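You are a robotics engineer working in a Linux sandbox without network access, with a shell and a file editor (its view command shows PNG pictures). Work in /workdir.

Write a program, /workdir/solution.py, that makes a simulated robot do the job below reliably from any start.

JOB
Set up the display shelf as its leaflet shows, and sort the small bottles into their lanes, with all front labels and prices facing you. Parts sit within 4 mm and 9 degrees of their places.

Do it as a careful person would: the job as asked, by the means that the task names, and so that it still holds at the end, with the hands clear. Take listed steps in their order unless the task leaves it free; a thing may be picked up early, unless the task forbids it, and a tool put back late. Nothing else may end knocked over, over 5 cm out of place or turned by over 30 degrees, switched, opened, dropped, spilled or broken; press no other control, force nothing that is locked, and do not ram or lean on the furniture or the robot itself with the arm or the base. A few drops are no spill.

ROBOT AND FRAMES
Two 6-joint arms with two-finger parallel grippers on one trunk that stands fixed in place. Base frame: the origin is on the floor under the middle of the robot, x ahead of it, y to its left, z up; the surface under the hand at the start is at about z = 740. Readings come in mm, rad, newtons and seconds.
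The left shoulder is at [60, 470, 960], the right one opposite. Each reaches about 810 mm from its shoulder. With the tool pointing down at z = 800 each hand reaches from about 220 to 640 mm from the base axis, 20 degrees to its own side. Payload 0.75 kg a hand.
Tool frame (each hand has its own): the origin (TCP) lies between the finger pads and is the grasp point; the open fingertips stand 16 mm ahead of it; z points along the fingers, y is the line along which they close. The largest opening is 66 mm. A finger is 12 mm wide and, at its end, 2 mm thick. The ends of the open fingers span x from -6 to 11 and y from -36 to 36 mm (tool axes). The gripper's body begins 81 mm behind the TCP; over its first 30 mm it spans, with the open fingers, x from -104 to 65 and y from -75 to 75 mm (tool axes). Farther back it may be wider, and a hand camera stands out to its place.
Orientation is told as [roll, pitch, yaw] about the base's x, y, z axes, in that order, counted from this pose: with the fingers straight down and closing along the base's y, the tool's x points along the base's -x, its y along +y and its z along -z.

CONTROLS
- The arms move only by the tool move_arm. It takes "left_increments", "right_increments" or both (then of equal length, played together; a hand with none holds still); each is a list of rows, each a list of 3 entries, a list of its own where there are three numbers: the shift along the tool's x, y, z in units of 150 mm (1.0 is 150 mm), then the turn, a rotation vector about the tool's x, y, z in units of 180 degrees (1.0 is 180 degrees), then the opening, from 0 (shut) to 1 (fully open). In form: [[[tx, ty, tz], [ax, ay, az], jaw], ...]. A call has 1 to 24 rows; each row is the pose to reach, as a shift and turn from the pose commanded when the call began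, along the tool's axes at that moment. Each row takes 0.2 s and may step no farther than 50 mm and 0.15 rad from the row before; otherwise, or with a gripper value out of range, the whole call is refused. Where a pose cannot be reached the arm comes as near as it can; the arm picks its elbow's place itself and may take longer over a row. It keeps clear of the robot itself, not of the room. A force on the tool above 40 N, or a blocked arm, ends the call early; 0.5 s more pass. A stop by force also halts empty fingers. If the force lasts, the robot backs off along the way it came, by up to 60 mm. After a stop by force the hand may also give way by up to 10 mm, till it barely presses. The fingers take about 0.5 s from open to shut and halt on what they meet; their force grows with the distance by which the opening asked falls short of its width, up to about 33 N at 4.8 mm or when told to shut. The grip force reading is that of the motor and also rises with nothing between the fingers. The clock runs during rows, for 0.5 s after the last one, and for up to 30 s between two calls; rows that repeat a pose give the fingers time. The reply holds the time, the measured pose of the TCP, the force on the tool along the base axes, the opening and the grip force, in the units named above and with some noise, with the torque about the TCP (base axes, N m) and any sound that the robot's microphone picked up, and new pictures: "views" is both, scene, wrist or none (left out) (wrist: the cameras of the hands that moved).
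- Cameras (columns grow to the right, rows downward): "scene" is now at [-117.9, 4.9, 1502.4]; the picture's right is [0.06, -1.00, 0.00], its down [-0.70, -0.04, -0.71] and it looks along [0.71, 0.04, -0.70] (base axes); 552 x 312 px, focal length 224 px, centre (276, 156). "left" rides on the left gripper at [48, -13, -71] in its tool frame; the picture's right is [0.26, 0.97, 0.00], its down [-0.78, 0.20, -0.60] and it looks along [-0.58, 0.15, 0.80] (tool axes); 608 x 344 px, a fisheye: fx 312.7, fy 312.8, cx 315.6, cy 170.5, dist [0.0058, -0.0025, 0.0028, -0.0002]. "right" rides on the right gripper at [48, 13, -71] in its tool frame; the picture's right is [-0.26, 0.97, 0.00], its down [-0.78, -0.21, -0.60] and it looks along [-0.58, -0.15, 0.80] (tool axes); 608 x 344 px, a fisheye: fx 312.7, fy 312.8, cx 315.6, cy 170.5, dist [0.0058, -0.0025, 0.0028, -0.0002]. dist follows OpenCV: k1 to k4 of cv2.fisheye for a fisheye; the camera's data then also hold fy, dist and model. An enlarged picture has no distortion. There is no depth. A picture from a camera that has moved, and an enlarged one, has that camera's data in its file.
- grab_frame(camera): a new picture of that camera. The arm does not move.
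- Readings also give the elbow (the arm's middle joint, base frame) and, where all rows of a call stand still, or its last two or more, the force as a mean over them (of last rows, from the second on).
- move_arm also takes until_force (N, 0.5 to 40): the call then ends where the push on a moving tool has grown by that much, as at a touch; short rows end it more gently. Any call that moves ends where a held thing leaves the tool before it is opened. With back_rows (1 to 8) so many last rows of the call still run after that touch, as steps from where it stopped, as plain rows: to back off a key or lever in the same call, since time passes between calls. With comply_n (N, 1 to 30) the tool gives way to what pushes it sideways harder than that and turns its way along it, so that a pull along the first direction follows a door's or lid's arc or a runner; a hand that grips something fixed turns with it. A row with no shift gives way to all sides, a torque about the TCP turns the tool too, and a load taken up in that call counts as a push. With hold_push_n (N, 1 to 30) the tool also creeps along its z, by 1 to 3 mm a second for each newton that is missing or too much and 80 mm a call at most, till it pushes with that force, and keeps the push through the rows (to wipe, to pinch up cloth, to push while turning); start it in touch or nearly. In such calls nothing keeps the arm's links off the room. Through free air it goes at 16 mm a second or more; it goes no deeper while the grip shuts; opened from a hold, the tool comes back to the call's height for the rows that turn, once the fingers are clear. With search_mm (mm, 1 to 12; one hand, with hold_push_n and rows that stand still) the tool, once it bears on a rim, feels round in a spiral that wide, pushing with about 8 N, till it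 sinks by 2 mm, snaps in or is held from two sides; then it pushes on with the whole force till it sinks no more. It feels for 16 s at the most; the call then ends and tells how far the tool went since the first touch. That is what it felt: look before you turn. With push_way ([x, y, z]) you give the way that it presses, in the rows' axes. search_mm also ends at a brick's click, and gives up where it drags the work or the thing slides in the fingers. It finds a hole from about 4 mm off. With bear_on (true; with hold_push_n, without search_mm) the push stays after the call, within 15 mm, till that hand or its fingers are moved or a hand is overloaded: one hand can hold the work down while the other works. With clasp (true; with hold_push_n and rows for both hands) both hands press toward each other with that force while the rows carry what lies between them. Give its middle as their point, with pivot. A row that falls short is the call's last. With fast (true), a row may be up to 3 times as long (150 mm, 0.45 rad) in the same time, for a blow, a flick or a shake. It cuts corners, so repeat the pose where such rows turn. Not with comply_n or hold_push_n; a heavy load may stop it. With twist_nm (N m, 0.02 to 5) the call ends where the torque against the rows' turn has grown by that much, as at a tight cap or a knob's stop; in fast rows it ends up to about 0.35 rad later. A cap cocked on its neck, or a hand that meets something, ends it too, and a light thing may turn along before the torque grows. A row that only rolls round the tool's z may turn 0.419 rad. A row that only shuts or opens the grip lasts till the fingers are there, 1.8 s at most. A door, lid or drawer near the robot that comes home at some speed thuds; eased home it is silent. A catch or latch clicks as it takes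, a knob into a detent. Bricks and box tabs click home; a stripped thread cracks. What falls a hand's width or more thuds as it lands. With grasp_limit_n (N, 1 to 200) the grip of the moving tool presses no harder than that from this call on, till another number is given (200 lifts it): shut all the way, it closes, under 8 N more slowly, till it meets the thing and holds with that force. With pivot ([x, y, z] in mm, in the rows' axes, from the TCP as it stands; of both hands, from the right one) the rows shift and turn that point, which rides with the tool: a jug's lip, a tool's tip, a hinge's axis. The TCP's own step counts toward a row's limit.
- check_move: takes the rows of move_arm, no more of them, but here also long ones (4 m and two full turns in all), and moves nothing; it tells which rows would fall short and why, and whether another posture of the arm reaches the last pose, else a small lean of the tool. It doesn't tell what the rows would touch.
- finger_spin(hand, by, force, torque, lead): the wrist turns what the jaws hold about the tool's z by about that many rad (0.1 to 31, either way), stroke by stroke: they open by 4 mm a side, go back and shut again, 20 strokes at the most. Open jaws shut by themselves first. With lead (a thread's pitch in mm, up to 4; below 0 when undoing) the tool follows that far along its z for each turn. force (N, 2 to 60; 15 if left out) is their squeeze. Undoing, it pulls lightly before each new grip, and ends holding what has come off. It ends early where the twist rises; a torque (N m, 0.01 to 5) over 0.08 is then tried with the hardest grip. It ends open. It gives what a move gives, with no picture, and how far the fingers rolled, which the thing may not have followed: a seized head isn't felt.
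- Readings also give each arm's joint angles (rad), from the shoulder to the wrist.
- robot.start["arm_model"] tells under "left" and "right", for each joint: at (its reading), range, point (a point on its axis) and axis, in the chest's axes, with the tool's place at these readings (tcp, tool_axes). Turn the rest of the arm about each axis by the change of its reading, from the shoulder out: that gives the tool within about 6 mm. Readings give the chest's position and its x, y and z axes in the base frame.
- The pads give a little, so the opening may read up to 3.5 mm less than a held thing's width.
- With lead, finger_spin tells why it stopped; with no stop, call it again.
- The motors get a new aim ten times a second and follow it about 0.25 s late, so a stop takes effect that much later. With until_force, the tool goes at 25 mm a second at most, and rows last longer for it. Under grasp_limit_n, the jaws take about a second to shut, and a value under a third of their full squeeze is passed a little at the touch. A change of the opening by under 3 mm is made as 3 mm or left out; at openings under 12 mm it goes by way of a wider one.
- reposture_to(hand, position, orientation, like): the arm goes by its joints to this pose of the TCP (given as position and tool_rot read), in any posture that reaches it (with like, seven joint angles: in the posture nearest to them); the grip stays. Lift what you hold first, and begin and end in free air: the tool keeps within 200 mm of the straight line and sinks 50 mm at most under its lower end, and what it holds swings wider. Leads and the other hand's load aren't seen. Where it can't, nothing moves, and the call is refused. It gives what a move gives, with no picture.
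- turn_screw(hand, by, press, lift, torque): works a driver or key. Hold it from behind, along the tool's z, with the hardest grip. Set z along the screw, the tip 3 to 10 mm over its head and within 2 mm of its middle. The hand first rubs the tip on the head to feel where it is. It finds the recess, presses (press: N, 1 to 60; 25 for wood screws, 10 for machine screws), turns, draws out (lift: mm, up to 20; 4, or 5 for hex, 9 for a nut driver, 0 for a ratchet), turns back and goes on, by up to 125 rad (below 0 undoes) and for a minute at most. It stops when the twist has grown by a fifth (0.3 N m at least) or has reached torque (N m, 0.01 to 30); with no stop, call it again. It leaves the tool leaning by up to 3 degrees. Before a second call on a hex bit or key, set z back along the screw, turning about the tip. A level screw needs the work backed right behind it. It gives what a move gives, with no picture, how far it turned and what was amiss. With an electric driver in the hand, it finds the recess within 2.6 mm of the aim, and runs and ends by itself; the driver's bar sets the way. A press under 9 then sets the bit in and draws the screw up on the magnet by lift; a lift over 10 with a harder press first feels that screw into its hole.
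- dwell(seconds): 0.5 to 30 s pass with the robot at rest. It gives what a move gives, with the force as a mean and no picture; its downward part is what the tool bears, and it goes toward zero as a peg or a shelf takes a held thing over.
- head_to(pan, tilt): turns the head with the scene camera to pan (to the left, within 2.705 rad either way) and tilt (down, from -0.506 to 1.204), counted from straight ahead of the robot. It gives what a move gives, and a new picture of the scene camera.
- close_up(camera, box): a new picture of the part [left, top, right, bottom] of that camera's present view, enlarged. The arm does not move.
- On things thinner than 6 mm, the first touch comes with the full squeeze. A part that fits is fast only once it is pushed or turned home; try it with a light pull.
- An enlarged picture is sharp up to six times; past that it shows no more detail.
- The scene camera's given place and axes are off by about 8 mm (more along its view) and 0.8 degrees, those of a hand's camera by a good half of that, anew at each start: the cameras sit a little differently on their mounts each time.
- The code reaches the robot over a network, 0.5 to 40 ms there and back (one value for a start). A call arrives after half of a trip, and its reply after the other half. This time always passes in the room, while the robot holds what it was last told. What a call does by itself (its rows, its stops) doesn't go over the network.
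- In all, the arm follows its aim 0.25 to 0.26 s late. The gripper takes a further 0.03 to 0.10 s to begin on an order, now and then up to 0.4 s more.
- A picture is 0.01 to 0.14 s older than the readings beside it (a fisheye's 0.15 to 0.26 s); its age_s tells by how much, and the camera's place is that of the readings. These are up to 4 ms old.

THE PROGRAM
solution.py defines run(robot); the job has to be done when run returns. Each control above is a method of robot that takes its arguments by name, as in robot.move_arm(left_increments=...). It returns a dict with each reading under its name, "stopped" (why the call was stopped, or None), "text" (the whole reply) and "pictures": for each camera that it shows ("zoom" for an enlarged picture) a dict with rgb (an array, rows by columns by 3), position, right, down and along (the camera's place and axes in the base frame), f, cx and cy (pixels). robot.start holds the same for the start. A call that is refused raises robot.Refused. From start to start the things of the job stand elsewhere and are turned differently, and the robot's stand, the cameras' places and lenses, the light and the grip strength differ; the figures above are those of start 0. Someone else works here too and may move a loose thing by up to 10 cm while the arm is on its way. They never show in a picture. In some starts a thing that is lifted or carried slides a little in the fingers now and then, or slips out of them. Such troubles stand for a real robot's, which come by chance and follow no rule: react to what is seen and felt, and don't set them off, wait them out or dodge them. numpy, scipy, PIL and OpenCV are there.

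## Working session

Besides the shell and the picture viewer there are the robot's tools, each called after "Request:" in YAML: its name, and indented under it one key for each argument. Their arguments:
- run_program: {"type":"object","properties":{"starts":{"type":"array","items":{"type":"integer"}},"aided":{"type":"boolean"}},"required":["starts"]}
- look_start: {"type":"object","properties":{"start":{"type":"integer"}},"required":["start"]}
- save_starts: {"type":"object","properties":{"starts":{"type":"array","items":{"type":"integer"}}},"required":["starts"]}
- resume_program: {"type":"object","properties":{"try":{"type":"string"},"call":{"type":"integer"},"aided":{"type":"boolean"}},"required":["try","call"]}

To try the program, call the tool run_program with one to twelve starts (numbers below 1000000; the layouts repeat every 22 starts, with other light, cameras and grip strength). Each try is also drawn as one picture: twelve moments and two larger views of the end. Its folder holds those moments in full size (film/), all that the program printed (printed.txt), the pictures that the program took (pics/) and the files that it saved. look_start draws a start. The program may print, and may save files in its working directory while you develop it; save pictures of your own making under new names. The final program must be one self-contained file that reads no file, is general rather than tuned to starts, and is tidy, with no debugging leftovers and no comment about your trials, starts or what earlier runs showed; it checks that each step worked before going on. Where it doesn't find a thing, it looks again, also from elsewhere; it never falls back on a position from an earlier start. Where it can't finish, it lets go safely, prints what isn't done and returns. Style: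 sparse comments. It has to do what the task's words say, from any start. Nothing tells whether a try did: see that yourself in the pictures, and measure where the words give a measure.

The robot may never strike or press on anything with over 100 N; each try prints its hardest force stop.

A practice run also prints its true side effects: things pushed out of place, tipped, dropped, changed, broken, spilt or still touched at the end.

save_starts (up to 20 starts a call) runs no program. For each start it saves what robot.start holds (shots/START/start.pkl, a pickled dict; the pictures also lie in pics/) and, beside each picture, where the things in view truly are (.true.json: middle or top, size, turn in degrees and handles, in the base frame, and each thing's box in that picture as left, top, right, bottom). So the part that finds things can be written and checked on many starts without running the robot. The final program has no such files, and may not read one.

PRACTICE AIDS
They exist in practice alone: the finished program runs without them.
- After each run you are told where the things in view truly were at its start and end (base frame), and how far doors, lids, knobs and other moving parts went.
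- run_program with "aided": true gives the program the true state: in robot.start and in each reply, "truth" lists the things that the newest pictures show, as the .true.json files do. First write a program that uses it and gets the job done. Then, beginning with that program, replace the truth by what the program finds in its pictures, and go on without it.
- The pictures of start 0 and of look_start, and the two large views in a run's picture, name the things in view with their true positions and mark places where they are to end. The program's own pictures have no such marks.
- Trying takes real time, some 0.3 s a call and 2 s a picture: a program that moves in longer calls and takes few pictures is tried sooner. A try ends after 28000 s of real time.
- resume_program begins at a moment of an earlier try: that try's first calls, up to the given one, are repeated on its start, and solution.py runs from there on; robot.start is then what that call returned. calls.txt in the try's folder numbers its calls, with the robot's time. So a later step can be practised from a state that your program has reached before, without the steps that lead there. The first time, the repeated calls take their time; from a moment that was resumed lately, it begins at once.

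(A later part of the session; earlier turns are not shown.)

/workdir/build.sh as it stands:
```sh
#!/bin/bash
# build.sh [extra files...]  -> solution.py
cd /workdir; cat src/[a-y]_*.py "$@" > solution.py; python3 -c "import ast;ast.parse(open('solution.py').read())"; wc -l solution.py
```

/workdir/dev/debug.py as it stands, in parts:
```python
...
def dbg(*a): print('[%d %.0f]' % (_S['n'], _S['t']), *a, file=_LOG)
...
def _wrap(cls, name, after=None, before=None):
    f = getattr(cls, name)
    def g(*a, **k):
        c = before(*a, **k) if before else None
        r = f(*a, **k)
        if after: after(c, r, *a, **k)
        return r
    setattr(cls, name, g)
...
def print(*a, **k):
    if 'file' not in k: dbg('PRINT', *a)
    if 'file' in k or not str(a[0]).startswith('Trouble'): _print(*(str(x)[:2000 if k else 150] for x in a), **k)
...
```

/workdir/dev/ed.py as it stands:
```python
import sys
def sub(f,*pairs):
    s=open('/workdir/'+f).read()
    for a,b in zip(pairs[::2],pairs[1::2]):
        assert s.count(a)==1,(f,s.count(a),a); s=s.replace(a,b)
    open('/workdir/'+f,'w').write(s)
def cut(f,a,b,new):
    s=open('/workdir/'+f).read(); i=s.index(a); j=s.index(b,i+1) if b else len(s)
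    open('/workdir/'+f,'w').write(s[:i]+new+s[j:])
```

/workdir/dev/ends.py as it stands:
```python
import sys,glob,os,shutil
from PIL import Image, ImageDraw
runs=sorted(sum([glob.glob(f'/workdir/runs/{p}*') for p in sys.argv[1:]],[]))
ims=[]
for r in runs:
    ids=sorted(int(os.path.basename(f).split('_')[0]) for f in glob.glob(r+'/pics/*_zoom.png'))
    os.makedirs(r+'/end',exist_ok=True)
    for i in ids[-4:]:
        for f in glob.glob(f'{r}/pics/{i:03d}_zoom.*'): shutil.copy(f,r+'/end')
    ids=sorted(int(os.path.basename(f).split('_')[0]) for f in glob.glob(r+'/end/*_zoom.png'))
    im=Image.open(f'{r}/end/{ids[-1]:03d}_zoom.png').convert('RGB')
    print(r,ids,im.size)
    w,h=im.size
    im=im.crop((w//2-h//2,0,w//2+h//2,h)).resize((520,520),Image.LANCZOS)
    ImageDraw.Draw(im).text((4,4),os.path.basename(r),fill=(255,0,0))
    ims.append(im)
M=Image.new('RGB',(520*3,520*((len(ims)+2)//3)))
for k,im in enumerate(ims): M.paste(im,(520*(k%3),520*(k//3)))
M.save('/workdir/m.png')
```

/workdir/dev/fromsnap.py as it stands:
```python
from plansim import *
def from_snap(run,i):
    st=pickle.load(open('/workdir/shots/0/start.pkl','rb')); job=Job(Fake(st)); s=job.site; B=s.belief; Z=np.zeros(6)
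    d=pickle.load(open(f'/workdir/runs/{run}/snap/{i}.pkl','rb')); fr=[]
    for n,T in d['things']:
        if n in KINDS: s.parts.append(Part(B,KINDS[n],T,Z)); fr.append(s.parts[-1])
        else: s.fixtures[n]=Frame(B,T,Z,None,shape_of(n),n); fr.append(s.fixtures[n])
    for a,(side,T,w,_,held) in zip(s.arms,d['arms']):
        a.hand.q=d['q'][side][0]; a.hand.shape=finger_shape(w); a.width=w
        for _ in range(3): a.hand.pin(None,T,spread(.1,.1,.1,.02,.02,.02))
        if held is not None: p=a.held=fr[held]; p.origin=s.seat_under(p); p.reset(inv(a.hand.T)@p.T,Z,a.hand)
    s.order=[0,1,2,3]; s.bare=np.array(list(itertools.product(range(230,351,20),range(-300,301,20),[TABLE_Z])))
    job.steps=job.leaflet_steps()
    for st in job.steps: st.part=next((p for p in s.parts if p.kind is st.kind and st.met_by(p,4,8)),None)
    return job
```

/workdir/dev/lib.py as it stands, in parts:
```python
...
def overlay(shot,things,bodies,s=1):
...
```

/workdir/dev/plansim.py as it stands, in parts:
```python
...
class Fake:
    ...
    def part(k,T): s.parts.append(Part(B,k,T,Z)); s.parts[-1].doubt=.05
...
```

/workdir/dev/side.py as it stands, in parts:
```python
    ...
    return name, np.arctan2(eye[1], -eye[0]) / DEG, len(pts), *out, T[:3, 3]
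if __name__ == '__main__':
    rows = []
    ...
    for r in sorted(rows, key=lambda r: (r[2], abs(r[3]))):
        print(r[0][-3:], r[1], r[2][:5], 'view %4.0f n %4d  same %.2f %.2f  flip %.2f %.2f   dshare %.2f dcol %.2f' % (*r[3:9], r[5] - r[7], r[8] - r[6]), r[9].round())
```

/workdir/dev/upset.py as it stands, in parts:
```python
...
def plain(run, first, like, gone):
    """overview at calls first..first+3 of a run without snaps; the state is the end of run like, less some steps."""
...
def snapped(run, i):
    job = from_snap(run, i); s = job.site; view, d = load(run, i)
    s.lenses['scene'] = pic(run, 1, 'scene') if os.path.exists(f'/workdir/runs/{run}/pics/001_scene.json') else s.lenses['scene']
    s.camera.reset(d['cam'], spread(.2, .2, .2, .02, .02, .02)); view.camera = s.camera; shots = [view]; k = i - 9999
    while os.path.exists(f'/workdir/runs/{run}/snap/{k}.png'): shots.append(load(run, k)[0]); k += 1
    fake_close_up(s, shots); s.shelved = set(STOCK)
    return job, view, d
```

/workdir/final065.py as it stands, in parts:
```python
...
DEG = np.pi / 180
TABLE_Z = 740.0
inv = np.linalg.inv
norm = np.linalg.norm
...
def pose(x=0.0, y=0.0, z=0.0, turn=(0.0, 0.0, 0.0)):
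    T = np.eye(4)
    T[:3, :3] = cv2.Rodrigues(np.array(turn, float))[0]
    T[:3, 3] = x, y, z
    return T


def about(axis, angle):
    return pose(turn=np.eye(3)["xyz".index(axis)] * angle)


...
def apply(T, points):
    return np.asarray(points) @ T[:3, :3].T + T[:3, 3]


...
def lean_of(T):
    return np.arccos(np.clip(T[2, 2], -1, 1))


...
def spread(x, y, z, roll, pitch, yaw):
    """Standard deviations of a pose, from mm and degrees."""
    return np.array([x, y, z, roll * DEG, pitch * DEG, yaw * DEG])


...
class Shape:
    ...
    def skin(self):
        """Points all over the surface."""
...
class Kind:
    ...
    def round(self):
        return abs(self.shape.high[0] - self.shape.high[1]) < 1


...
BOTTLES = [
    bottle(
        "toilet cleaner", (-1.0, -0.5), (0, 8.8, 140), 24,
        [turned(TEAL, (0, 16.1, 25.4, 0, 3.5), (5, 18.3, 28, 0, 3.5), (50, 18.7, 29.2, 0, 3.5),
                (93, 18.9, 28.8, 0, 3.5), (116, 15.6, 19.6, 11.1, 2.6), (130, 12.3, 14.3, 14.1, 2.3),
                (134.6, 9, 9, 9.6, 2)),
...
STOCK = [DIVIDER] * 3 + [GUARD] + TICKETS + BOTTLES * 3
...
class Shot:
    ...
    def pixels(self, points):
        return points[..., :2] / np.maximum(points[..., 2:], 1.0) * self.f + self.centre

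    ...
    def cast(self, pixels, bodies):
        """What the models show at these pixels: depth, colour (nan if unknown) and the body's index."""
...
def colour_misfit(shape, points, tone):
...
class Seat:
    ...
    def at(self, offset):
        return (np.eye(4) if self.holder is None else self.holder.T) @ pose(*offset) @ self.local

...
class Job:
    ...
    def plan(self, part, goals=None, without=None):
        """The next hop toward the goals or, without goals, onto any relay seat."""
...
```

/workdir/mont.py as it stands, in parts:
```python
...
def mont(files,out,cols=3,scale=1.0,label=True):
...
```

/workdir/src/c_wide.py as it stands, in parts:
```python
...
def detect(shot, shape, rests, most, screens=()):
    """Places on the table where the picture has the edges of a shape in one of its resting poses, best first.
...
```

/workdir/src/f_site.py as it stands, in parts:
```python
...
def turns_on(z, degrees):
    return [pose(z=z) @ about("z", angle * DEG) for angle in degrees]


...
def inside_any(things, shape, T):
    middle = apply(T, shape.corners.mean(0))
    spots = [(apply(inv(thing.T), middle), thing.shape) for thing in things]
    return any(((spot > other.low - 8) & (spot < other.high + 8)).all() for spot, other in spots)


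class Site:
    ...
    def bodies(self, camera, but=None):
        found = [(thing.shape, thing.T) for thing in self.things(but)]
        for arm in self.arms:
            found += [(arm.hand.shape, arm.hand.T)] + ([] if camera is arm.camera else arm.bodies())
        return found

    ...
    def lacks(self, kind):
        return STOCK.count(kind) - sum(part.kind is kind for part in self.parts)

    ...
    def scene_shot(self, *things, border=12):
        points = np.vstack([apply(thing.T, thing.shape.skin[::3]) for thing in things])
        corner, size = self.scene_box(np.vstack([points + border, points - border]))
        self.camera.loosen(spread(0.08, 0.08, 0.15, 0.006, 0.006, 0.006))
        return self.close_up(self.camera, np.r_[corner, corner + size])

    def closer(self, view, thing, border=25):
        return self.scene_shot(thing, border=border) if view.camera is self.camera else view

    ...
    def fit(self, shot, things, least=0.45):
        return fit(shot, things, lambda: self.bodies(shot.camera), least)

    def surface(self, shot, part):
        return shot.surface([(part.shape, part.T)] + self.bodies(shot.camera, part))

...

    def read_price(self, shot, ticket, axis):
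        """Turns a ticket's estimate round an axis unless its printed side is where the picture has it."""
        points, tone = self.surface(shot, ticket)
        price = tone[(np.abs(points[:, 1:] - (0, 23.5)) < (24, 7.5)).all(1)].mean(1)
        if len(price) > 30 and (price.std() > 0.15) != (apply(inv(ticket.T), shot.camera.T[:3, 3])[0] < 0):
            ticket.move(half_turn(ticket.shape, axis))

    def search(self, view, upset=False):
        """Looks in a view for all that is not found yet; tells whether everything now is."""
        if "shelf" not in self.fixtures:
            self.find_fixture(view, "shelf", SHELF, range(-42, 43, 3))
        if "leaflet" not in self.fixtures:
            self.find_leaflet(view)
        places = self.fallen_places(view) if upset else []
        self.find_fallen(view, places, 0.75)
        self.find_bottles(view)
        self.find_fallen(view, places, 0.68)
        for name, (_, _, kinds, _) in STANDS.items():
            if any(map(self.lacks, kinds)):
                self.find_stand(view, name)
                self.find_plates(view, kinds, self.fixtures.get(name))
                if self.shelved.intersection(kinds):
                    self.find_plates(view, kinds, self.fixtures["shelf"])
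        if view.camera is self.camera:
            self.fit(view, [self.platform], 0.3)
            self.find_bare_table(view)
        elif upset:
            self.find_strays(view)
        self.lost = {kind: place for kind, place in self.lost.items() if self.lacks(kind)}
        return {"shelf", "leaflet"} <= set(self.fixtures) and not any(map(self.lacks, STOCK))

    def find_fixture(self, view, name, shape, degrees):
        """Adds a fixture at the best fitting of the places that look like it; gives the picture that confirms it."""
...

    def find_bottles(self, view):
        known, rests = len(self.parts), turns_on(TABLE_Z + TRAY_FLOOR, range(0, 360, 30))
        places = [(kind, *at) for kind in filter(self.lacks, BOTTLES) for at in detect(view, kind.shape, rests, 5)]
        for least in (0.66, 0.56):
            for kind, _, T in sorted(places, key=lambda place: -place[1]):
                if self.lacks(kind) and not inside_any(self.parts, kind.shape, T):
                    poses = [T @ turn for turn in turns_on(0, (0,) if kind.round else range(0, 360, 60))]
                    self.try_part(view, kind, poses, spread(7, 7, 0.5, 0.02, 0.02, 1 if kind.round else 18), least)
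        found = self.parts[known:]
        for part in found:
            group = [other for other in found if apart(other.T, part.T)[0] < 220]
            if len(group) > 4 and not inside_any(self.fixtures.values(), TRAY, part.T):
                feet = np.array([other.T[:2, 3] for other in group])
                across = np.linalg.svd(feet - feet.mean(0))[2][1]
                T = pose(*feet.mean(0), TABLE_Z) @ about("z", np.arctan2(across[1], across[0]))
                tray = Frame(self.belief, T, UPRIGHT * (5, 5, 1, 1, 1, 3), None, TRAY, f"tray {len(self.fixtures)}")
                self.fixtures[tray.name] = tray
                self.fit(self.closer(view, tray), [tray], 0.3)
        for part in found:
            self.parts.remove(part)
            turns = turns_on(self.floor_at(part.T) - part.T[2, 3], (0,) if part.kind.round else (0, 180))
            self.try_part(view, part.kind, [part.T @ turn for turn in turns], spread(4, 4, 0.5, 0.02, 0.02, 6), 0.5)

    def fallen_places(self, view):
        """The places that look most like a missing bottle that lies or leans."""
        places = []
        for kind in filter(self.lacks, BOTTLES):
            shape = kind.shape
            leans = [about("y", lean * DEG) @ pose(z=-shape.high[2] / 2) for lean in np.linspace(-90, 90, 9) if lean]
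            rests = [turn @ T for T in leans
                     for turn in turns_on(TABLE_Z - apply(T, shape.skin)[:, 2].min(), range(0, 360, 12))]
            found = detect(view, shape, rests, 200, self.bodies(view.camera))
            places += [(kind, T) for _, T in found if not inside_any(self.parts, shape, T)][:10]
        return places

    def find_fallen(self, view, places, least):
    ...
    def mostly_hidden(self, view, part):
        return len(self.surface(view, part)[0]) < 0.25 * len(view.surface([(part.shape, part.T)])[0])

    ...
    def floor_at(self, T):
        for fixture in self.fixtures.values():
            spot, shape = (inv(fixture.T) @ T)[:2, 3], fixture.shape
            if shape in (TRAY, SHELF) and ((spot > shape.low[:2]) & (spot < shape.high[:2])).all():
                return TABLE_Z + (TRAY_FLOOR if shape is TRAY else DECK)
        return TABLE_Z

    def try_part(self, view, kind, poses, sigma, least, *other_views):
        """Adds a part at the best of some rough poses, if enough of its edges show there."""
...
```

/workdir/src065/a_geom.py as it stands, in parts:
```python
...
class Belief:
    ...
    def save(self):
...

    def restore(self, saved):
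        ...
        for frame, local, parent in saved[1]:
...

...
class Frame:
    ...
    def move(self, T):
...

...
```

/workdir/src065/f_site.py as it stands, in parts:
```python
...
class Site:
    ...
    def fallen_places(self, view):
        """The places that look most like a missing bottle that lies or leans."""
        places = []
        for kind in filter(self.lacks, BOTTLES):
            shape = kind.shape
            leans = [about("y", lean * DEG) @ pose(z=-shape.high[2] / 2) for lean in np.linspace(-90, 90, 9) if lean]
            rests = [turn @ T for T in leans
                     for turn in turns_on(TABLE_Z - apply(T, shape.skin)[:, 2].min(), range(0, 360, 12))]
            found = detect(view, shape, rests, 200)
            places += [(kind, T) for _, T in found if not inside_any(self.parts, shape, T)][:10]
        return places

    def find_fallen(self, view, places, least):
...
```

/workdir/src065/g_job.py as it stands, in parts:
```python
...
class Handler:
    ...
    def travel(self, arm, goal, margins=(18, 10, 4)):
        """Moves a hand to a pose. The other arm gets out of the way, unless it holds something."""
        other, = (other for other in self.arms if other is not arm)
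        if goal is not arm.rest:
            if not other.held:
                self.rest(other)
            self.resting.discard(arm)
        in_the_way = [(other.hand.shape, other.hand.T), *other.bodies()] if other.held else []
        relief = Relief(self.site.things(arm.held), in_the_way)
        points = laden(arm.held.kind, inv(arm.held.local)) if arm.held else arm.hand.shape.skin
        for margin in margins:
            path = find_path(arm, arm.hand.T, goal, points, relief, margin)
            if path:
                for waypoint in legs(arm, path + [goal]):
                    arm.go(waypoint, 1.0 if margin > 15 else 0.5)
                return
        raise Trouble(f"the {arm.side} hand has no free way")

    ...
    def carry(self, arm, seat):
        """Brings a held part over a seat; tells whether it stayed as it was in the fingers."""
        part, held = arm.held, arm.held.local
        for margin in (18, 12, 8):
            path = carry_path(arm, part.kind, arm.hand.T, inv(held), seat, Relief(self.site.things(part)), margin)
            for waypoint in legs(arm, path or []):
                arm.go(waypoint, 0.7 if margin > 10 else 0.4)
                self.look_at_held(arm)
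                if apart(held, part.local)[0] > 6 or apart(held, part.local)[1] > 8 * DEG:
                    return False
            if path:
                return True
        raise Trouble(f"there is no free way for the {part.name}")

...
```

```bash
cd /workdir/dev; python3 - <<'EOF'
from upset import *
job,view=plain('067_start389',1332,'051_start301',[19]); s=job.site
kind=BOTTLES[3]; shape=kind.shape
leans = [about("y", lean * DEG) @ pose(z=-shape.high[2] / 2) for lean in np.linspace(-90, 90, 9) if lean]
rests = [turn @ T for T in leans for turn in turns_on(TABLE_Z - apply(T, shape.skin)[:, 2].min(), range(0, 360, 12))]
for scr in ((), s.bodies(view.camera)):
    found = detect(view, shape, rests, 200, scr)
    print(len(found))
    for i,(sc,T) in enumerate(found):
        m=apply(T,(0,0,85))
        own=view.cast(view.pixels(apply(inv(view.camera.T)@T,shape.skin[::7])),s.bodies(view.camera))[2]
        if i<14 or norm(m[:2]-(230,-93))<70: print(i,round(sc,2),m.round(),round(lean_of(T)/DEG),'covered %.2f'%(own>=0).mean(), inside_any(s.parts,shape,T))
EOF
```

```text
200
0 0.48 [645. -15. 810.] 45 covered 1.00 False
1 0.44 [660.  90. 810.] 45 covered 0.87 False
2 0.43 [565. -15. 810.] 45 covered 1.00 True
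3 0.42 [650.  15. 810.] 45 covered 0.93 False
4 0.41 [655. 150. 810.] 45 covered 0.92 False
5 0.41 [700. -15. 810.] 45 covered 1.00 False
6 0.41 [535. 145. 810.] 45 covered 1.00 True
7 0.39 [660. 120. 810.] 45 covered 0.92 False
8 0.39 [415. 140. 810.] 45 covered 1.00 False
9 0.38 [575.  20. 824.] 23 covered 1.00 True
10 0.38 [690.  30. 810.] 45 covered 0.86 False
11 0.37 [580.  40. 810.] 45 covered 1.00 True
12 0.36 [765. 195. 810.] 45 covered 1.00 False
13 0.36 [590. -25. 824.] 23 covered 0.93 True
47 0.31 [225. -80. 788.] 68 covered 0.26 False
60 0.3 [ 230. -100.  760.] 90 covered 0.32 False
71 0.29 [230. -45. 810.] 45 covered 0.01 False
154 0.25 [295. -85. 788.] 68 covered 0.29 False
182 0.24 [195. -50. 810.] 45 covered 0.43 False
195 0.24 [225. -65. 760.] 90 covered 0.41 False
200
0 0.39 [660. 120. 810.] 45 covered 0.92 False
1 0.39 [415. 140. 810.] 45 covered 1.00 False
2 0.39 [645.  25. 810.] 45 covered 0.94 False
3 0.38 [690.  30. 810.] 45 covered 0.86 False
4 0.37 [580.  40. 810.] 45 covered 1.00 True
5 0.36 [765. 195. 810.] 45 covered 1.00 False
6 0.35 [ 854. -415.  760.] 90 covered 0.00 False
7 0.33 [430. 110. 810.] 45 covered 1.00 False
8 0.33 [755. 220. 810.] 45 covered 1.00 False
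9 0.33 [760. 100. 760.] 90 covered 0.93 False
10 0.33 [415.  70. 810.] 45 covered 1.00 False
11 0.32 [705. 230. 760.] 90 covered 0.91 False
12 0.32 [685.  35. 810.] 45 covered 0.94 False
13 0.32 [770. -30. 788.] 68 covered 1.00 False
19 0.31 [225. -80. 788.] 68 covered 0.26 False
25 0.3 [ 230. -100.  760.] 90 covered 0.32 False
29 0.29 [230. -45. 810.] 45 covered 0.01 False
92 0.25 [295. -85. 788.] 68 covered 0.29 False
113 0.24 [195. -50. 810.] 45 covered 0.43 False
126 0.24 [225. -65. 760.] 90 covered 0.41 False
134 0.24 [250. -85. 760.] 90 covered 0.01 False
182 0.22 [ 205. -100.  810.] 45 covered 0.26 False
```

```bash
cd /workdir; cp src065/c_wide.py src/c_wide.py; cp src065/f_site.py src/f_site.py; grep -n "def move" -A8 src/a_geom.py; grep -n "def hangs_over" -A8 src/e_plan.py; python3 - <<'EOF'
import sys; sys.path.insert(0,'dev')
from ed import sub
sub('src/f_site.py',
'''        places = self.fallen_places(view) if upset else []
        self.find_fallen(view, places, 0.75)
        self.find_bottles(view)
        self.find_fallen(view, places, 0.68)
''','''        self.find_bottles(view, 0.76 if upset else 0.66)
        places = self.fallen_places(view) if upset else []
        self.find_fallen(view, places, 0.75)
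        self.find_bottles(view, 0.66, 0.56)
        self.find_fallen(view, places, 0.68)
''')
EOF
cp src065/f_site.py src/f_site.py; for r in 018_start145 019_start168 019_start174 022_start165 022_start177 022_start181 023_start220 023_start223 030_start243 035_start261 037_start265 051_start308 051_start312 051_start320 060_start18; do echo $r $(ls runs/$r/snap 2>/dev/null| grep -E '^1[0-9]{4}\.pkl' | sed 's/.pkl//' | tr '\n' ' ') $(grep -c FALLEN runs/$r/log.txt); done
```

```text
165:    def move(self, T):
166-        A, cov = adjoint(inv(T)), self.belief.cov
167-        self.local = self.local @ T
168-        cov[self.span] = A @ cov[self.span]
169-        cov[:, self.span] = cov[:, self.span] @ A.T
170-
171-    def rows_against(self, other):
172-        """How this frame's pose, relative to another and in its own axes, follows from the state."""
173-        return adjoint(inv(self.T)) @ (self.jacobian() - (0 if other is None else other.jacobian()))
--
269:def moved(lofts, x, y, z=0.0):
270-    return [(np.array(rings) + (x, y, z), colour) for rings, colour in lofts]
271-
272-
273-def paired(axis, *lofts):
274-    mirror = np.where(np.arange(3) == "xyz".index(axis), -1, 1)
275-    return list(lofts) + [(np.array(rings) * mirror, colour) for rings, colour in lofts]
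276-
34:def hangs_over(part, seat):
35-    return np.abs(foot_error(part, seat)[:, :2]).max() < 8 and apart(part.T, seat.T)[1] < 12 * DEG
36-
37-
38-class Relief:
39-    """The height of what stands on the table, for telling where a hand can be."""
40-    CELL, CORNER, SIZE = 2, np.array([100, -760]), np.array([420, 820])
41-
42-    def __init__(self, things, bodies=()):
018_start145 10011 10754 10902 0
019_start168 10011 10514 10542 10576 10611 10639 10667 10700 0
019_start174 10011 10720 0
022_start165 10011 10679 10779 0
022_start177 10011 10638 10662 10760 0
022_start181 10011 10901 11034 0
023_start220 10011 11043 0
023_start223 10011 10540 10573 10603 10633 10663 10699 10729 0
030_start243 10011 11030 11066 0
035_start261 10011 10514 0
037_start265 10011 10631 0
051_start308 10011 10573 11036 0
051_start312 10011 10227 10254 0
051_start320 10011 10469 10864 0
060_start18 10011 10093 10138 10149 10160 10171 10182 10193 10284 10305 10331 10351 10367 10930 11284 11636 11659 1
```

```bash
cd /workdir; python3 - <<'EOF'
import sys; sys.path.insert(0,'dev')
from ed import sub
sub('src/f_site.py',
'''        places = self.fallen_places(view) if upset else []
        self.find_fallen(view, places, 0.75)
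        self.find_bottles(view)
''','''        if upset:
            self.find_bottles(view, 0.76)
        places = self.fallen_places(view) if upset else []
        self.find_fallen(view, places, 0.75)
        self.find_bottles(view, 0.66, 0.56)
''',
'''    def find_bottles(self, view):
''','''    def find_bottles(self, view, *shares):
        """Adds the standing bottles that fit with these shares of their edges, and a tray under each new group."""
''',
'''        for least in (0.66, 0.56):
''','''        for least in shares:
''',
'''        """The places that look most like a missing bottle that lies or leans."""
''','''        """The places that look most like a missing bottle that lies or leans. Edges of known things count less."""
''',
'''            found = detect(view, shape, rests, 200)
            places += [(kind, T) for _, T in found if not inside_any(self.parts, shape, T)][:10]
        return places
''','''            found = [at for at in detect(view, shape, rests, 200) if not inside_any(self.parts, shape, at[1])]
            found.sort(key=lambda at: -at[0] * self.openness(view, shape, at[1]))
            places += [(kind, T) for _, T in found[:12]]
        return places

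    def openness(self, view, shape, T):
        """How far a thing would stand out: 1 on bare table, 0.6 before known bodies and 0.2 behind them."""
        points = apply(inv(view.camera.T) @ T, shape.skin[::7])
        depth, _, owner = view.cast(view.pixels(points), self.bodies(view.camera))
        return 1 - 0.4 * np.mean((owner >= 0) * (1 + (depth < points[:, 2])))
''',
'''        return len(self.surface(view, part)[0]) < 0.25 *''','''        return len(self.surface(view, part)[0]) < 0.4 *''',
'''    def read_price(self, shot, ticket, axis):''',
'''    def turns_round(self, part):
        """Turns an oblong bottle's estimate half round if its edges and colours both fit better so; tells if it did."""
        shot, before, fits = self.scene_shot(part), self.belief.save(), []
        half = pose(*part.kind.cap) @ about("z", np.pi) @ pose(*-part.kind.cap)
        for turn in (np.eye(4), half):
            part.move(turn)
            fits.append((self.fit(shot, [part], 0.3) or 0, -colour_misfit(part.shape, *self.surface(shot, part))))
            self.belief.restore(before)
        better = (np.subtract(fits[1], fits[0]) > (0, 0.06)).all()
        if better:
            part.move(half)
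        return better

    def read_price(self, shot, ticket, axis):''')
sub('src/g_job.py',
'''        """Brings a held part over a seat; tells whether it stayed as it was in the fingers."""
''','''        """Brings a held part over a seat; tells whether it still sits in the fingers as was thought."""
''',
'''            if path:
                return True
''','''            if path:
                return part.kind.flat or part.kind.round or not self.site.turns_round(part)
''')
EOF
grep -n "def save" -A12 src/a_geom.py; cd dev; cat > ev3.py <<'EOF'
from upset import *
def show(job, view, tag):
    s = job.site; n = len(s.parts); lack = [k.name for k in dict.fromkeys(STOCK) if s.lacks(k)]
    t = time.time()
    try: r = s.search(view, True)
    except Exception as e: r = repr(e)
    print(tag, lack, r, '%.0fs' % (time.time() - t), flush=True)
    for q in s.parts[n:]:
        print('     ', q.name, apply(q.T, (0, 0, q.shape.high[2] / 2)).round(), 'lean', round(lean_of(q.T) / DEG), 'share %.2f' % (s.fit(s.closer(view, q), [q]) or 0),
              'shown %.2f' % (len(s.surface(view, q)[0]) / max(1, len(view.surface([(q.shape, q.T)])[0]))), flush=True)
    return s.parts[n:]
if __name__ == '__main__':
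  for a in sys.argv[1:]:
    run, i = a.split(':')
    if int(i) < 10000: job, view = plain(run, int(i), '051_start301', [19])
    else: job, view, d = snapped(run, int(i))
    show(job, view, a)
EOF
python3 ev3.py 067_start389:1132 067_start389:1332 & python3 ev3.py 051_start308:10573 051_start308:11036 051_start320:10469 051_start320:10864 ; wait
```

```text
105:    def save(self):
106-        return self.cov.copy(), [(frame, frame.local, frame.parent) for frame in self.frames]
107-
108-    def restore(self, saved):
109-        self.cov, self.frames = saved[0].copy(), [frame for frame, _, _ in saved[1]]
110-        for frame, local, parent in saved[1]:
111-            frame.local, frame.parent = local, parent
112-
113-    def shift(self, step):
114-        for frame in self.frames:
115-            frame.nudge(step[frame.span])
116-
117-    def basis(self, rows):
051_start308:10573 [] True 0s
051_start308:11036 [] True 0s
051_start320:10469 [] True 0s
051_start320:10864 [] True 0s
067_start389:1132 ['floor cleaner'] True 2s
      floor cleaner [288.  -5. 826.] lean 0 share 0.90 shown 1.00
067_start389:1332 ['floor cleaner'] False 30s
```

```bash
cd /workdir/dev; python3 - <<'EOF'
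from upset import *
job,view=plain('067_start389',1332,'051_start301',[19]); s=job.site; kind=BOTTLES[3]
t=time.time(); places=s.fallen_places(view); print('%.0fs'%(time.time()-t))
ims=[]
for k,T in places:
    poses = [T @ turn for turn in turns_on(0, range(0, 360, 90))]
    p=s.try_part(view,kind,poses,spread(9,9,9,9,9,20),0.4)
    print(apply(T,(0,0,80)).round(), round(lean_of(T)/DEG), (T[:3,2]).round(2), p and (apply(p.T,(0,0,80)).round(), p.T[:3,2].round(2), round(s.fit(s.closer(view,p),[p]) or 0,2), round(len(s.surface(view, p)[0]) / len(view.surface([(p.shape, p.T)])[0]),2)))
    if p:
        if len(ims)<6: ims.append(overlay(s.closer(view,p),[p],s.bodies(view.camera)))
        s.parts.remove(p)
mont(ims,'/workdir/m.png',3)
EOF
```

```text
18s
[ 850. -415.  760.] 90 [ 1. -0.  0.] (array([ 849., -417.,  761.]), array([ 1.  , -0.05, -0.05]), np.float64(0.41), 1.0)
[ 790. -406.  786.] 68 [0.9  0.19 0.38] None
[234. -45. 806.] 45 [-0.71  0.    0.71] None
[ 849. -443.  806.] 45 [-0.65 -0.29  0.71] None
[ 741. -397.  806.] 45 [0.65 0.29 0.71] None
[ 801. -452.  786.] 68 [ 0.75 -0.54  0.38] None
[ 846. -415.  760.] 90 [-1.  0.  0.] None
[ 751. -395.  806.] 45 [ 0.71 -0.    0.71] None
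[ 801. -412.  786.] 68 [ 0.75 -0.54  0.38] None
[ 741. -370.  806.] 45 [ 0.71 -0.    0.71] None
[223. -85. 786.] 68 [0.29 0.88 0.38] (array([223., -85., 786.]), array([0.29, 0.88, 0.38]), np.float64(0.43), 0.82)
[ 812. -424.  786.] 68 [0.46 0.8  0.38] None
```

View /workdir/m.png

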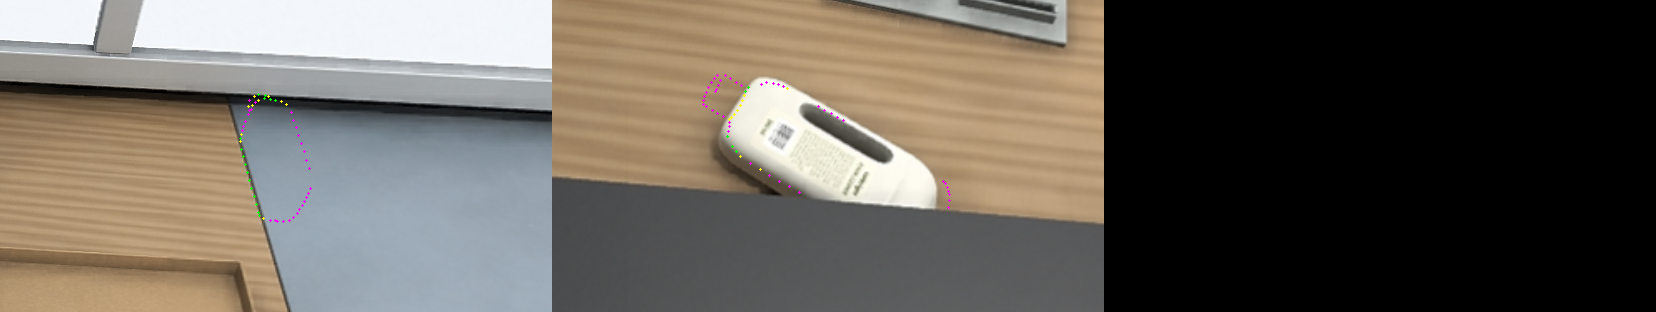

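```bash
cd /workdir; python3 - <<'EOF'
import sys; sys.path.insert(0,'dev')
from ed import sub
sub('src/f_site.py',
'''        """The places that look most like a missing bottle that lies or leans. Edges of known things count less."""
''','''        """The places that look most like a missing bottle that lies or leans."""
''',
'''self.openness(view, shape, at[1]))''','''self.likelihood(view, kind, at[1]))''',
'''    def openness(self, view, shape, T):
        """How far a thing would stand out: 1 on bare table, 0.6 before known bodies and 0.2 behind them."""
        points = apply(inv(view.camera.T) @ T, shape.skin[::7])
        depth, _, owner = view.cast(view.pixels(points), self.bodies(view.camera))
        return 1 - 0.4 * np.mean((owner >= 0) * (1 + (depth < points[:, 2])))
''','''    def likelihood(self, view, kind, T):
        """A place counts less before known bodies, still less behind them, and far from where the part was lost."""
        points = apply(inv(view.camera.T) @ T, kind.shape.skin[::7])
        depth, _, owner = view.cast(view.pixels(points), self.bodies(view.camera))
        away = norm(T[:2, 3] - self.lost.get(kind, T[:2, 3]))
        return (1 - 0.4 * np.mean((owner >= 0) * (1 + (depth < points[:, 2])))) * np.exp(-away / 700)
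''')
EOF
cd dev; cat > ev4.py <<'EOF'
from ev3 import *
for a in sys.argv[1:]:
    run, i = a.split(':')
    if int(i) < 10000:
        job, view = plain(run, int(i), '051_start301', [19]); job.site.lost[BOTTLES[3]] = np.array([288., -5])
    else:
        try: job, view, d = snapped(run, int(i))
        except Exception as e: print(a, repr(e)[:80]); continue
        s = job.site
        gone = [p for p in s.parts if not p.kind.flat and (lean_of(p.T) > 4 * DEG or s.floor_at(p.T) == TABLE_Z)]
        for p in gone:
            print(a, 'was', p.name, apply(p.T, (0, 0, p.shape.high[2] / 2)).round(), round(lean_of(p.T) / DEG)); s.parts.remove(p); s.lost[p.kind] = p.T[:2, 3] + (50, -60)
        if not any(map(s.lacks, BOTTLES)): continue
    new = show(job, view, a)
    for p in new:
        if p.fallen and not p.kind.flat:
            step = next(st for st in job.steps if st.kind is p.kind and not st.part)
            h = job.plan(p, [step.seat]); print('      plan', h and (h.arm.side, round(h.cost, 1), h.end is not None))
EOF
python3 ev4.py 067_start389:1332 018_start145:{10754,10902} 019_start168:{10514,10542} 019_start174:10720 022_start165:{10679,10779} 022_start177:{10638,10662,10760} 022_start181:{10901,11034} > a.txt 2>&1 & python3 ev4.py 023_start220:11043 023_start223:{10540,10573} 030_start243:{11030,11066} 035_start261:10514 037_start265:10631 051_start308:{10573,11036} 051_start320:{10469,10864} 060_start18:{10930,11284,11636,11659} > b.txt 2>&1; wait; cat a.txt b.txt
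```

```text
067_start389:1332 ['floor cleaner'] True 23s
      floor cleaner [ 227. -101.  761.] lean 90 share 0.94 shown 0.73
      plan ('left', np.float64(7.0), True)
018_start145:10754 ['bathroom cleaner'] True 2s
      bathroom cleaner [ 507. -192.  829.] lean 0 share 0.87 shown 1.00
018_start145:10902 ['bleach'] True 21s
      bleach [404.  19. 815.] lean 66 share 0.90 shown 1.00
      plan ('left', np.float64(3.5), False)
019_start168:10514 ['toilet cleaner'] True 29s
      toilet cleaner [224.   9. 810.] lean 48 share 0.75 shown 1.00
      plan ('right', np.float64(3.0), False)
019_start168:10542 ['toilet cleaner'] True 29s
      toilet cleaner [225.   9. 810.] lean 48 share 0.74 shown 1.00
      plan ('right', np.float64(3.0), False)
019_start174:10720 ['bleach'] True 1s
      bleach [512. 517. 837.] lean 0 share 0.90 shown 1.00
022_start165:10679 ['bathroom cleaner'] True 2s
      bathroom cleaner [ 601. -324.  829.] lean 0 share 0.85 shown 0.96
022_start165:10779 ['bathroom cleaner'] True 2s
      bathroom cleaner [289.   5. 825.] lean 0 share 0.86 shown 1.00
022_start177:10638 ['bathroom cleaner'] True 2s
      bathroom cleaner [ 609. -381.  829.] lean 0 share 0.82 shown 0.86
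022_start177:10662 ['bathroom cleaner'] True 2s
      bathroom cleaner [ 609. -380.  829.] lean 0 share 0.83 shown 0.86
022_start177:10760 ['bathroom cleaner'] True 2s
      bathroom cleaner [289.   2. 825.] lean 0 share 0.87 shown 1.00
022_start181:10901 ['floor cleaner'] True 2s
      floor cleaner [ 522. -226.  830.] lean 0 share 0.85 shown 1.00
022_start181:11034 ['floor cleaner'] True 2s
      floor cleaner [491. -15. 842.] lean 0 share 0.83 shown 1.00
023_start220:11043 ['floor cleaner'] True 2s
      floor cleaner [290.  -1. 825.] lean 0 share 0.93 shown 1.00
023_start223:10540 ['toilet cleaner'] True 24s
      toilet cleaner [269.  97. 760.] lean 90 share 0.81 shown 1.00
      plan ('left', np.float64(4.6), False)
023_start223:10573 ['toilet cleaner'] True 22s
      toilet cleaner [269.  97. 760.] lean 90 share 0.81 shown 1.00
      plan ('left', np.float64(4.6), False)
035_start261:10514 was toilet cleaner [286.  11. 824.] 0
035_start261:10514 ['toilet cleaner'] True 30s
      toilet cleaner [286.  11. 824.] lean 0 share 0.63 shown 1.00
051_start308:10573 was toilet cleaner [288. -11. 824.] 0
051_start308:10573 ['toilet cleaner'] True 2s
      toilet cleaner [288. -11. 824.] lean 0 share 0.80 shown 1.00
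060_start18:10930 was floor cleaner [292. 161. 826.] 0
060_start18:10930 ['divider', 'toilet cleaner ticket', 'floor cleaner'] False 3s
      floor cleaner [292. 161. 826.] lean 0 share 0.84 shown 1.00
      divider [462. 413. 773.] lean 21 share 0.49 shown 0.82
      toilet cleaner ticket [432. -12. 780.] lean 2 share 0.63 shown 0.82
060_start18:11284 was floor cleaner [292. 161. 826.] 0
060_start18:11284 ['divider', 'toilet cleaner ticket', 'floor cleaner'] False 3s
      floor cleaner [292. 161. 826.] lean 0 share 0.85 shown 1.00
      toilet cleaner ticket [425. -13. 779.] lean 14 share 0.77 shown 0.75
060_start18:11636 was floor cleaner [292. 161. 826.] 0
060_start18:11636 ['divider', 'toilet cleaner ticket', 'floor cleaner'] False 2s
      floor cleaner [292. 161. 826.] lean 0 share 0.83 shown 1.00
      toilet cleaner ticket [424. -13. 779.] lean 15 share 0.74 shown 0.78
060_start18:11659 was floor cleaner [292. 161. 826.] 0
060_start18:11659 ['divider', 'toilet cleaner ticket', 'floor cleaner'] False 3s
      floor cleaner [292. 161. 826.] lean 0 share 0.84 shown 1.00
      toilet cleaner ticket [424. -13. 779.] lean 15 share 0.76 shown 0.78
```

```bash
cd /workdir; cat > dev/flip.py <<'EOF'

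_F = dict(n=0)
def _flip(c, r, h, arm, part, grasp):
    if r and part.name == 'bathroom cleaner' and not getattr(part, 'flipped', False):
        _F['n'] += 1; part.flipped = True
        if _F['n'] in (1, 3): part.move(about('z', np.pi)); dbg('TESTFLIP')
_wrap(Handler, 'grab', _flip)
_wrap(Site, 'turns_round', lambda c, r, s, p: dbg('SIDE', p.name, r))
EOF
./build.sh dev/debug.py dev/flip.py; awk 'length>120' src/*.py
```

```text
2555 solution.py
```

Request:
run_program:
  starts: [374,389]

```text
start 374: the program ran to its end; ended at 1501 s after 1212 calls; force stops 0; side effects: none; picture: runs/068_start374/film.png
truly, at the start (base frame, mm): lane divider middle [298.0, 275.0, 775.0], turned -107.0 degrees; lane divider middle [330.0, 265.0, 775.0], turned -107.0 degrees; lane divider middle [363.0, 255.0, 775.0], turned -107.0 degrees; front guard middle [679.0, 76.0, 768.0], turned -88.0 degrees; toilet cleaner ticket middle [436.0, -294.0, 771.0], turned -96.0 degrees; bathroom cleaner ticket middle [399.0, -193.0, 771.0], turned -96.0 degrees; bleach ticket middle [389.0, -288.0, 771.0], turned -96.0 degrees; floor cleaner ticket middle [447.0, -198.0, 771.0], turned -96.0 degrees; small bleach bottle middle [573.0, 516.0, 837.0], turned 53.0 degrees; small toilet cleaner bottle middle [578.0, 429.0, 829.0], turned -79.0 degrees; small floor cleaner bottle middle [582.0, 340.0, 829.0], turned 85.0 degrees; small bathroom cleaner bottle middle [651.0, 520.0, 829.0], turned -101.0 degrees; small toilet cleaner bottle middle [656.0, 431.0, 829.0], turned 108.0 degrees; small bleach bottle middle [660.0, 344.0, 837.0], turned -157.0 degrees; small bathroom cleaner bottle middle [567.0, -182.0, 829.0], turned 95.0 degrees; small floor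 cleaner bottle middle [565.0, -270.0, 829.0], turned -101.0 degrees
truly, at the end (base frame, mm): lane divider middle [545.0, 143.0, 783.0], turned 180.0 degrees; lane divider middle [546.0, 65.0, 783.0], turned -180.0 degrees; lane divider middle [546.0, -13.0, 783.0], turned 0.0 degrees; front guard middle [458.0, 65.0, 776.0], turned -90.0 degrees; toilet cleaner ticket middle [433.0, 181.0, 779.0], turned -90.0 degrees; bathroom cleaner ticket middle [433.0, 105.0, 779.0], turned -90.0 degrees; bleach ticket middle [433.0, 27.0, 779.0], turned -90.0 degrees; floor cleaner ticket middle [433.0, -52.0, 779.0], turned -90.0 degrees; small bleach bottle middle [593.0, 27.0, 849.0], turned -89.0 degrees; small toilet cleaner bottle middle [592.0, 182.0, 841.0], turned -87.0 degrees; small floor cleaner bottle middle [498.0, -52.0, 842.0], turned -89.0 degrees; small bathroom cleaner bottle middle [594.0, 103.0, 841.0], turned -90.0 degrees; small toilet cleaner bottle middle [497.0, 182.0, 841.0], turned -88.0 degrees; small bleach bottle middle [545.0, 27.0, 849.0], turned -92.0 degrees; small bathroom cleaner bottle middle [495.0, 104.0, 841.0], turned -91.0 degrees; small floor cleaner bottle middle [594.0, -52.0, 842.0], turned -89.0 degrees
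The display is set up.

start 389: the program ran to its end; ended at 1451 s after 1231 calls; force stops 0; side effects: none; picture: runs/068_start389/film.png
truly, at the start (base frame, mm): lane divider middle [379.0, 423.0, 775.0], turned -71.0 degrees; lane divider middle [411.0, 434.0, 775.0], turned -71.0 degrees; lane divider middle [443.0, 445.0, 775.0], turned -71.0 degrees; front guard middle [688.0, 143.0, 768.0], turned -85.0 degrees; toilet cleaner ticket middle [431.0, -232.0, 771.0], turned -99.0 degrees; bathroom cleaner ticket middle [399.0, -130.0, 771.0], turned -99.0 degrees; bleach ticket middle [384.0, -224.0, 771.0], turned -99.0 degrees; floor cleaner ticket middle [446.0, -137.0, 771.0], turned -99.0 degrees; small bleach bottle middle [579.0, 558.0, 837.0], turned 51.0 degrees; small toilet cleaner bottle middle [580.0, 471.0, 829.0], turned -81.0 degrees; small floor cleaner bottle middle [581.0, 382.0, 829.0], turned 83.0 degrees; small bathroom cleaner bottle middle [657.0, 559.0, 829.0], turned -103.0 degrees; small toilet cleaner bottle middle [659.0, 469.0, 829.0], turned 106.0 degrees; small bleach bottle middle [659.0, 383.0, 837.0], turned -159.0 degrees; small bathroom cleaner bottle middle [568.0, -123.0, 829.0], turned 96.0 degrees; small floor cleaner bottle middle [568.0, -210.0, 829.0], turned -100.0 degrees
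truly, at the end (base frame, mm): lane divider middle [546.0, 192.0, 783.0], turned 180.0 degrees; lane divider middle [546.0, 115.0, 783.0], turned 0.0 degrees; lane divider middle [545.0, 37.0, 783.0], turned 0.0 degrees; front guard middle [458.0, 115.0, 776.0], turned -90.0 degrees; toilet cleaner ticket middle [433.0, 232.0, 779.0], turned -90.0 degrees; bathroom cleaner ticket middle [433.0, 153.0, 779.0], turned -90.0 degrees; bleach ticket middle [433.0, 76.0, 779.0], turned -90.0 degrees; floor cleaner ticket middle [433.0, -1.0, 779.0], turned -90.0 degrees; small bleach bottle middle [546.0, 75.0, 849.0], turned -89.0 degrees; small toilet cleaner bottle middle [593.0, 233.0, 841.0], turned -85.0 degrees; small floor cleaner bottle middle [496.0, -2.0, 842.0], turned -89.0 degrees; small bathroom cleaner bottle middle [591.0, 154.0, 841.0], turned -91.0 degrees; small toilet cleaner bottle middle [545.0, 233.0, 841.0], turned -87.0 degrees; small bleach bottle middle [593.0, 77.0, 849.0], turned -89.0 degrees; small bathroom cleaner bottle middle [544.0, 154.0, 841.0], turned -90.0 degrees; small floor cleaner bottle middle [594.0, -2.0, 842.0], turned -90.0 degrees
The display is set up.
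```

```bash
cd /workdir; for r in 068_start374 068_start389; do echo $r; grep -E "TESTFLIP|SIDE.*True|PRINT|REVIEW|SEARCH|(PICK|CARRY|DONE).*bathroom cleaner \[" runs/$r/log.txt | cut -c1-170; grep -c SIDE runs/$r/log.txt; done; python3 dev/ends.py 068
```

```text
068_start374
[45 15] SEARCH 10011 True 8 set() [0 1 2 3]
[173 230] REVIEW 2.1/0 1.9/0 0.5/0 None None None None None None None None None None None None None None None None None shelf [454.8  55.9 740.   -0.    0.   -0.5]
[216 282] REVIEW 2.1/0 2.1/0 0.6/0 0.4/0 None None None None None None None None None None None None None None None None shelf [454.6  55.9 740.   -0.    0.   -0.5]
[383 497] REVIEW 2.2/0 2.2/0 0.7/0 0.4/0 0.7/1 0.6/0 0.5/0 0.4/1 None None None None None None None None None None None None shelf [454.6  56.  740.   -0.    0.   -0.5]
[577 736] PICK left bathroom cleaner [650. 509. 744.   0.   0. -12.] tool z [0.31, -0.48, -0.82] x [0.45, -0.69, 0.57] at [ -5.   5. 162.] room 0.22
[585 757] TESTFLIP
[588 759] CARRY left bathroom cleaner [290. 100. 740.   0.   0. 120.]
[614 786] DONE bathroom cleaner [-0.7 -0.3  0.4  0.   0.1 -0.3]  wall 892 cpu 108
[614 786] PICK left bathroom cleaner [291. 100. 740.  -0.   0. 120.] tool z [0.16, 0.59, -0.79] x [-0.21, -0.76, -0.62] at [ -1.   1. 166.] room 0.28
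[624 800] CARRY left bathroom cleaner [588.  94. 757.  -0.  -0.  -0.]
[632 812] SIDE bathroom cleaner True
[632 812] CARRY left bathroom cleaner [290. 100. 740.   0.   0. -60.]
[648 833] DONE bathroom cleaner [ 0.2 -1.6  0.1  0.  -0.  -0.5]  wall 950 cpu 114
[648 833] PICK left bathroom cleaner [289.  99. 740.   0.  -0. -61.] tool z [-0.16, -0.59, -0.79] x [0.21, 0.76, -0.62] at [ -1.   1. 166.] room 0.44
[660 854] CARRY left bathroom cleaner [588.  94. 757.  -0.  -0.  -0.]
[694 887] DONE bathroom cleaner [ 0.7 -0.2 -0.5 -0.1  0.2  0.3]  wall 1018 cpu 120
[694 887] PICK right bathroom cleaner [ 634. -370.  744.    0.    0.    4.] tool z [0.58, 0.67, -0.47] x [-0.31, -0.35, -0.88] at [ -3.  -3. 164.] room 0.44
[706 907] CARRY right bathroom cleaner [541.  94. 757.  -0.  -0.  -0.]
[740 941] DONE bathroom cleaner [-1.2  0.2 -0.1 -0.   0.   0.3]  wall 1088 cpu 125
[740 941] PICK right bathroom cleaner [ 562. -192.  744.    0.   -0. -176.] tool z [0.23, 0.26, -0.94] x [0.62, 0.71, 0.34] at [  4.   4. 163.] room 0.28
[748 956] TESTFLIP
[751 958] CARRY right bathroom cleaner [290.   0. 740.  -0.  -0. -90.]
[775 990] DONE bathroom cleaner [ 1.7 -0.5  0.2 -0.  -0.   0.7]  wall 1148 cpu 129
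[775 990] PICK left bathroom cleaner [289.  -2. 740.  -0.  -0. -89.] tool z [-0.12, -0.46, -0.88] x [0.22, 0.86, -0.47] at [ -0.   0. 166.] room 0.43
[789 1015] CARRY left bathroom cleaner [493.  94. 757.  -0.  -0.  -0.]
[796 1024] SIDE bathroom cleaner True
[796 1024] CARRY left bathroom cleaner [290. 100. 740.   0.   0. 120.]
[814 1042] DONE bathroom cleaner [ 0.8 -0.8  0.2  0.  -0.1  0.8]  wall 1210 cpu 134
[814 1042] PICK left bathroom cleaner [290. 101. 740.   0.  -0. 121.] tool z [-0.18, 0.29, -0.94] x [-0.48, 0.81, 0.34] at [ -6.   0. 163.] room 0.31
[824 1055] CARRY left bathroom cleaner [493.  95. 757.  -0.  -0.  -0.]
[857 1090] DONE bathroom cleaner [ 0.   0.6 -0.3 -0.   0.  -1.3]  wall 1277 cpu 139
[1212 1501] REVIEW 1.9/0 2.6/0 0.8/0 0.4/1 0.7/1 0.6/0 0.5/0 0.5/1 1.0/0 0.3/1 0.2/0 1.7/1 0.9/0 0.8/1 0.9/0 1.2/1 1.4/1 1.7/1 1.6/1 1.2/0 shelf [454.6  56.1 740.   -0.  
[1212 1501] PRINT The display is set up.
17
068_start389
[46 12] SEARCH 10011 True 8 set() [0 1 2 3]
[183 224] REVIEW 0.4/0 0.5/0 1.4/0 None None None None None None None None None None None None None None None None None shelf [458.  111.9 740.    0.    0.   -0.4]
[224 272] REVIEW 1.0/0 0.5/0 1.5/0 0.3/1 None None None None None None None None None None None None None None None None shelf [457.9 112.  740.    0.    0.   -0.4]
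[393 478] REVIEW 1.2/0 0.5/0 1.5/0 0.4/1 0.2/1 0.4/0 0.4/1 0.4/0 None None None None None None None None None None None None shelf [458.  112.  740.    0.    0.   -0.4]
[401 497] PRINT Trouble: the left arm stopped: stopped in row 8 (left hand): the held thing left the tool; the commanded pose is now the measured one.
[416 507] SEARCH 10414 True 8 set() [0 1 2 3]
[416 507] REVIEW 1.2/0 0.5/0 1.6/0 0.4/1 0.2/0 0.4/0 0.4/1 0.4/0 None None None None None None None None None None None None shelf [458.1 112.1 740.    0.    0.   -0.4]
[602 731] PICK left bathroom cleaner [659. 554. 744.   0.   0. -15.] tool z [0.3, -0.17, -0.94] x [0.82, -0.47, 0.34] at [ -6.   1. 163.] room 0.20
[609 745] TESTFLIP
[612 747] CARRY left bathroom cleaner [290. 160. 740.   0.   0.   0.]
[626 766] SIDE bathroom cleaner True
[626 766] CARRY left bathroom cleaner [592. 150. 757.   0.   0.  -0.]
[661 803] DONE bathroom cleaner [-1.6  0.2 -0.  -0.   0.1 -0.2]  wall 936 cpu 110
[661 803] PICK right bathroom cleaner [ 567. -127.  744.    0.   -0. -175.] tool z [0.3, 0.36, -0.88] x [-0.57, -0.68, -0.47] at [  0.   0. 166.] room 0.27
[674 828] CARRY right bathroom cleaner [290.   0. 740.  -0.  -0. -90.]
[696 849] DONE bathroom cleaner [ 0.7  2.   0.1 -0.  -0.  -0.9]  wall 989 cpu 114
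[696 849] PICK left bathroom cleaner [292.  -1. 740.  -0.  -0. -91.] tool z [-0.13, -0.45, -0.88] x [0.24, 0.85, -0.47] at [ -0.   0. 166.] room 0.43
[710 874] CARRY left bathroom cleaner [544. 150. 757.   0.   0.  -0.]
[737 898] DONE bathroom cleaner [-0.9  0.3  0.4 -0.   0.1  0.2]  wall 1051 cpu 119
[737 898] PICK right bathroom cleaner [ 643. -303.  744.    0.   -0.    6.] tool z [0.36, 0.8, -0.47] x [-0.19, -0.43, -0.88] at [ -2.  -4. 164.] room 0.34
[746 916] TESTFLIP
[749 918] CARRY right bathroom cleaner [ 290.    0.  740.   -0.   -0. -120.]
[774 942] DONE bathroom cleaner [ 0.7 -1.7  0.  -0.1 -0.   0.8]  wall 1106 cpu 122
[774 942] PICK left bathroom cleaner [ 288.    0.  740.   -0.    0. -119.] tool z [-0.13, -0.23, -0.97] x [0.47, 0.84, -0.26] at [  2.   0. 166.] room 0.34
[788 967] CARRY left bathroom cleaner [496. 150. 757.   0.   0.  -0.]
[796 978] SIDE bathroom cleaner True
[796 978] CARRY left bathroom cleaner [290. 160. 740.   0.   0.  60.]
[814 999] DONE bathroom cleaner [ 1.7 -1.5  0.1  0.   0.   0.6]  wall 1170 cpu 126
[814 999] PICK left bathroom cleaner [292. 161. 740.   0.   0.  61.] tool z [-0.0, -0.0, -1.0] x [0.7, 0.71, -0.0] at [ -3.   1. 165.] room 0.50
[824 1010] CARRY left bathroom cleaner [496. 150. 757.   0.   0.  -0.]
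[852 1034] DONE bathroom cleaner [ 0.6 -1.2  0.1  0.   0.1 -0.5]  wall 1221 cpu 130
[1231 1451] REVIEW 1.2/1 0.6/0 1.8/0 0.3/1 0.2/0 0.4/0 0.4/0 0.4/0 0.8/3 1.0/0 1.2/1 1.5/0 0.6/1 1.2/1 1.4/0 1.5/2 1.9/1 1.8/1 1.9/0 0.4/0 shelf [457.8 111.9 740.    0.  
[1231 1451] PRINT The display is set up.
17
/workdir/runs/068_start374 [1262, 1266, 1267, 1272] (552, 312)
/workdir/runs/068_start389 [1282, 1286, 1287, 1292] (552, 312)
```

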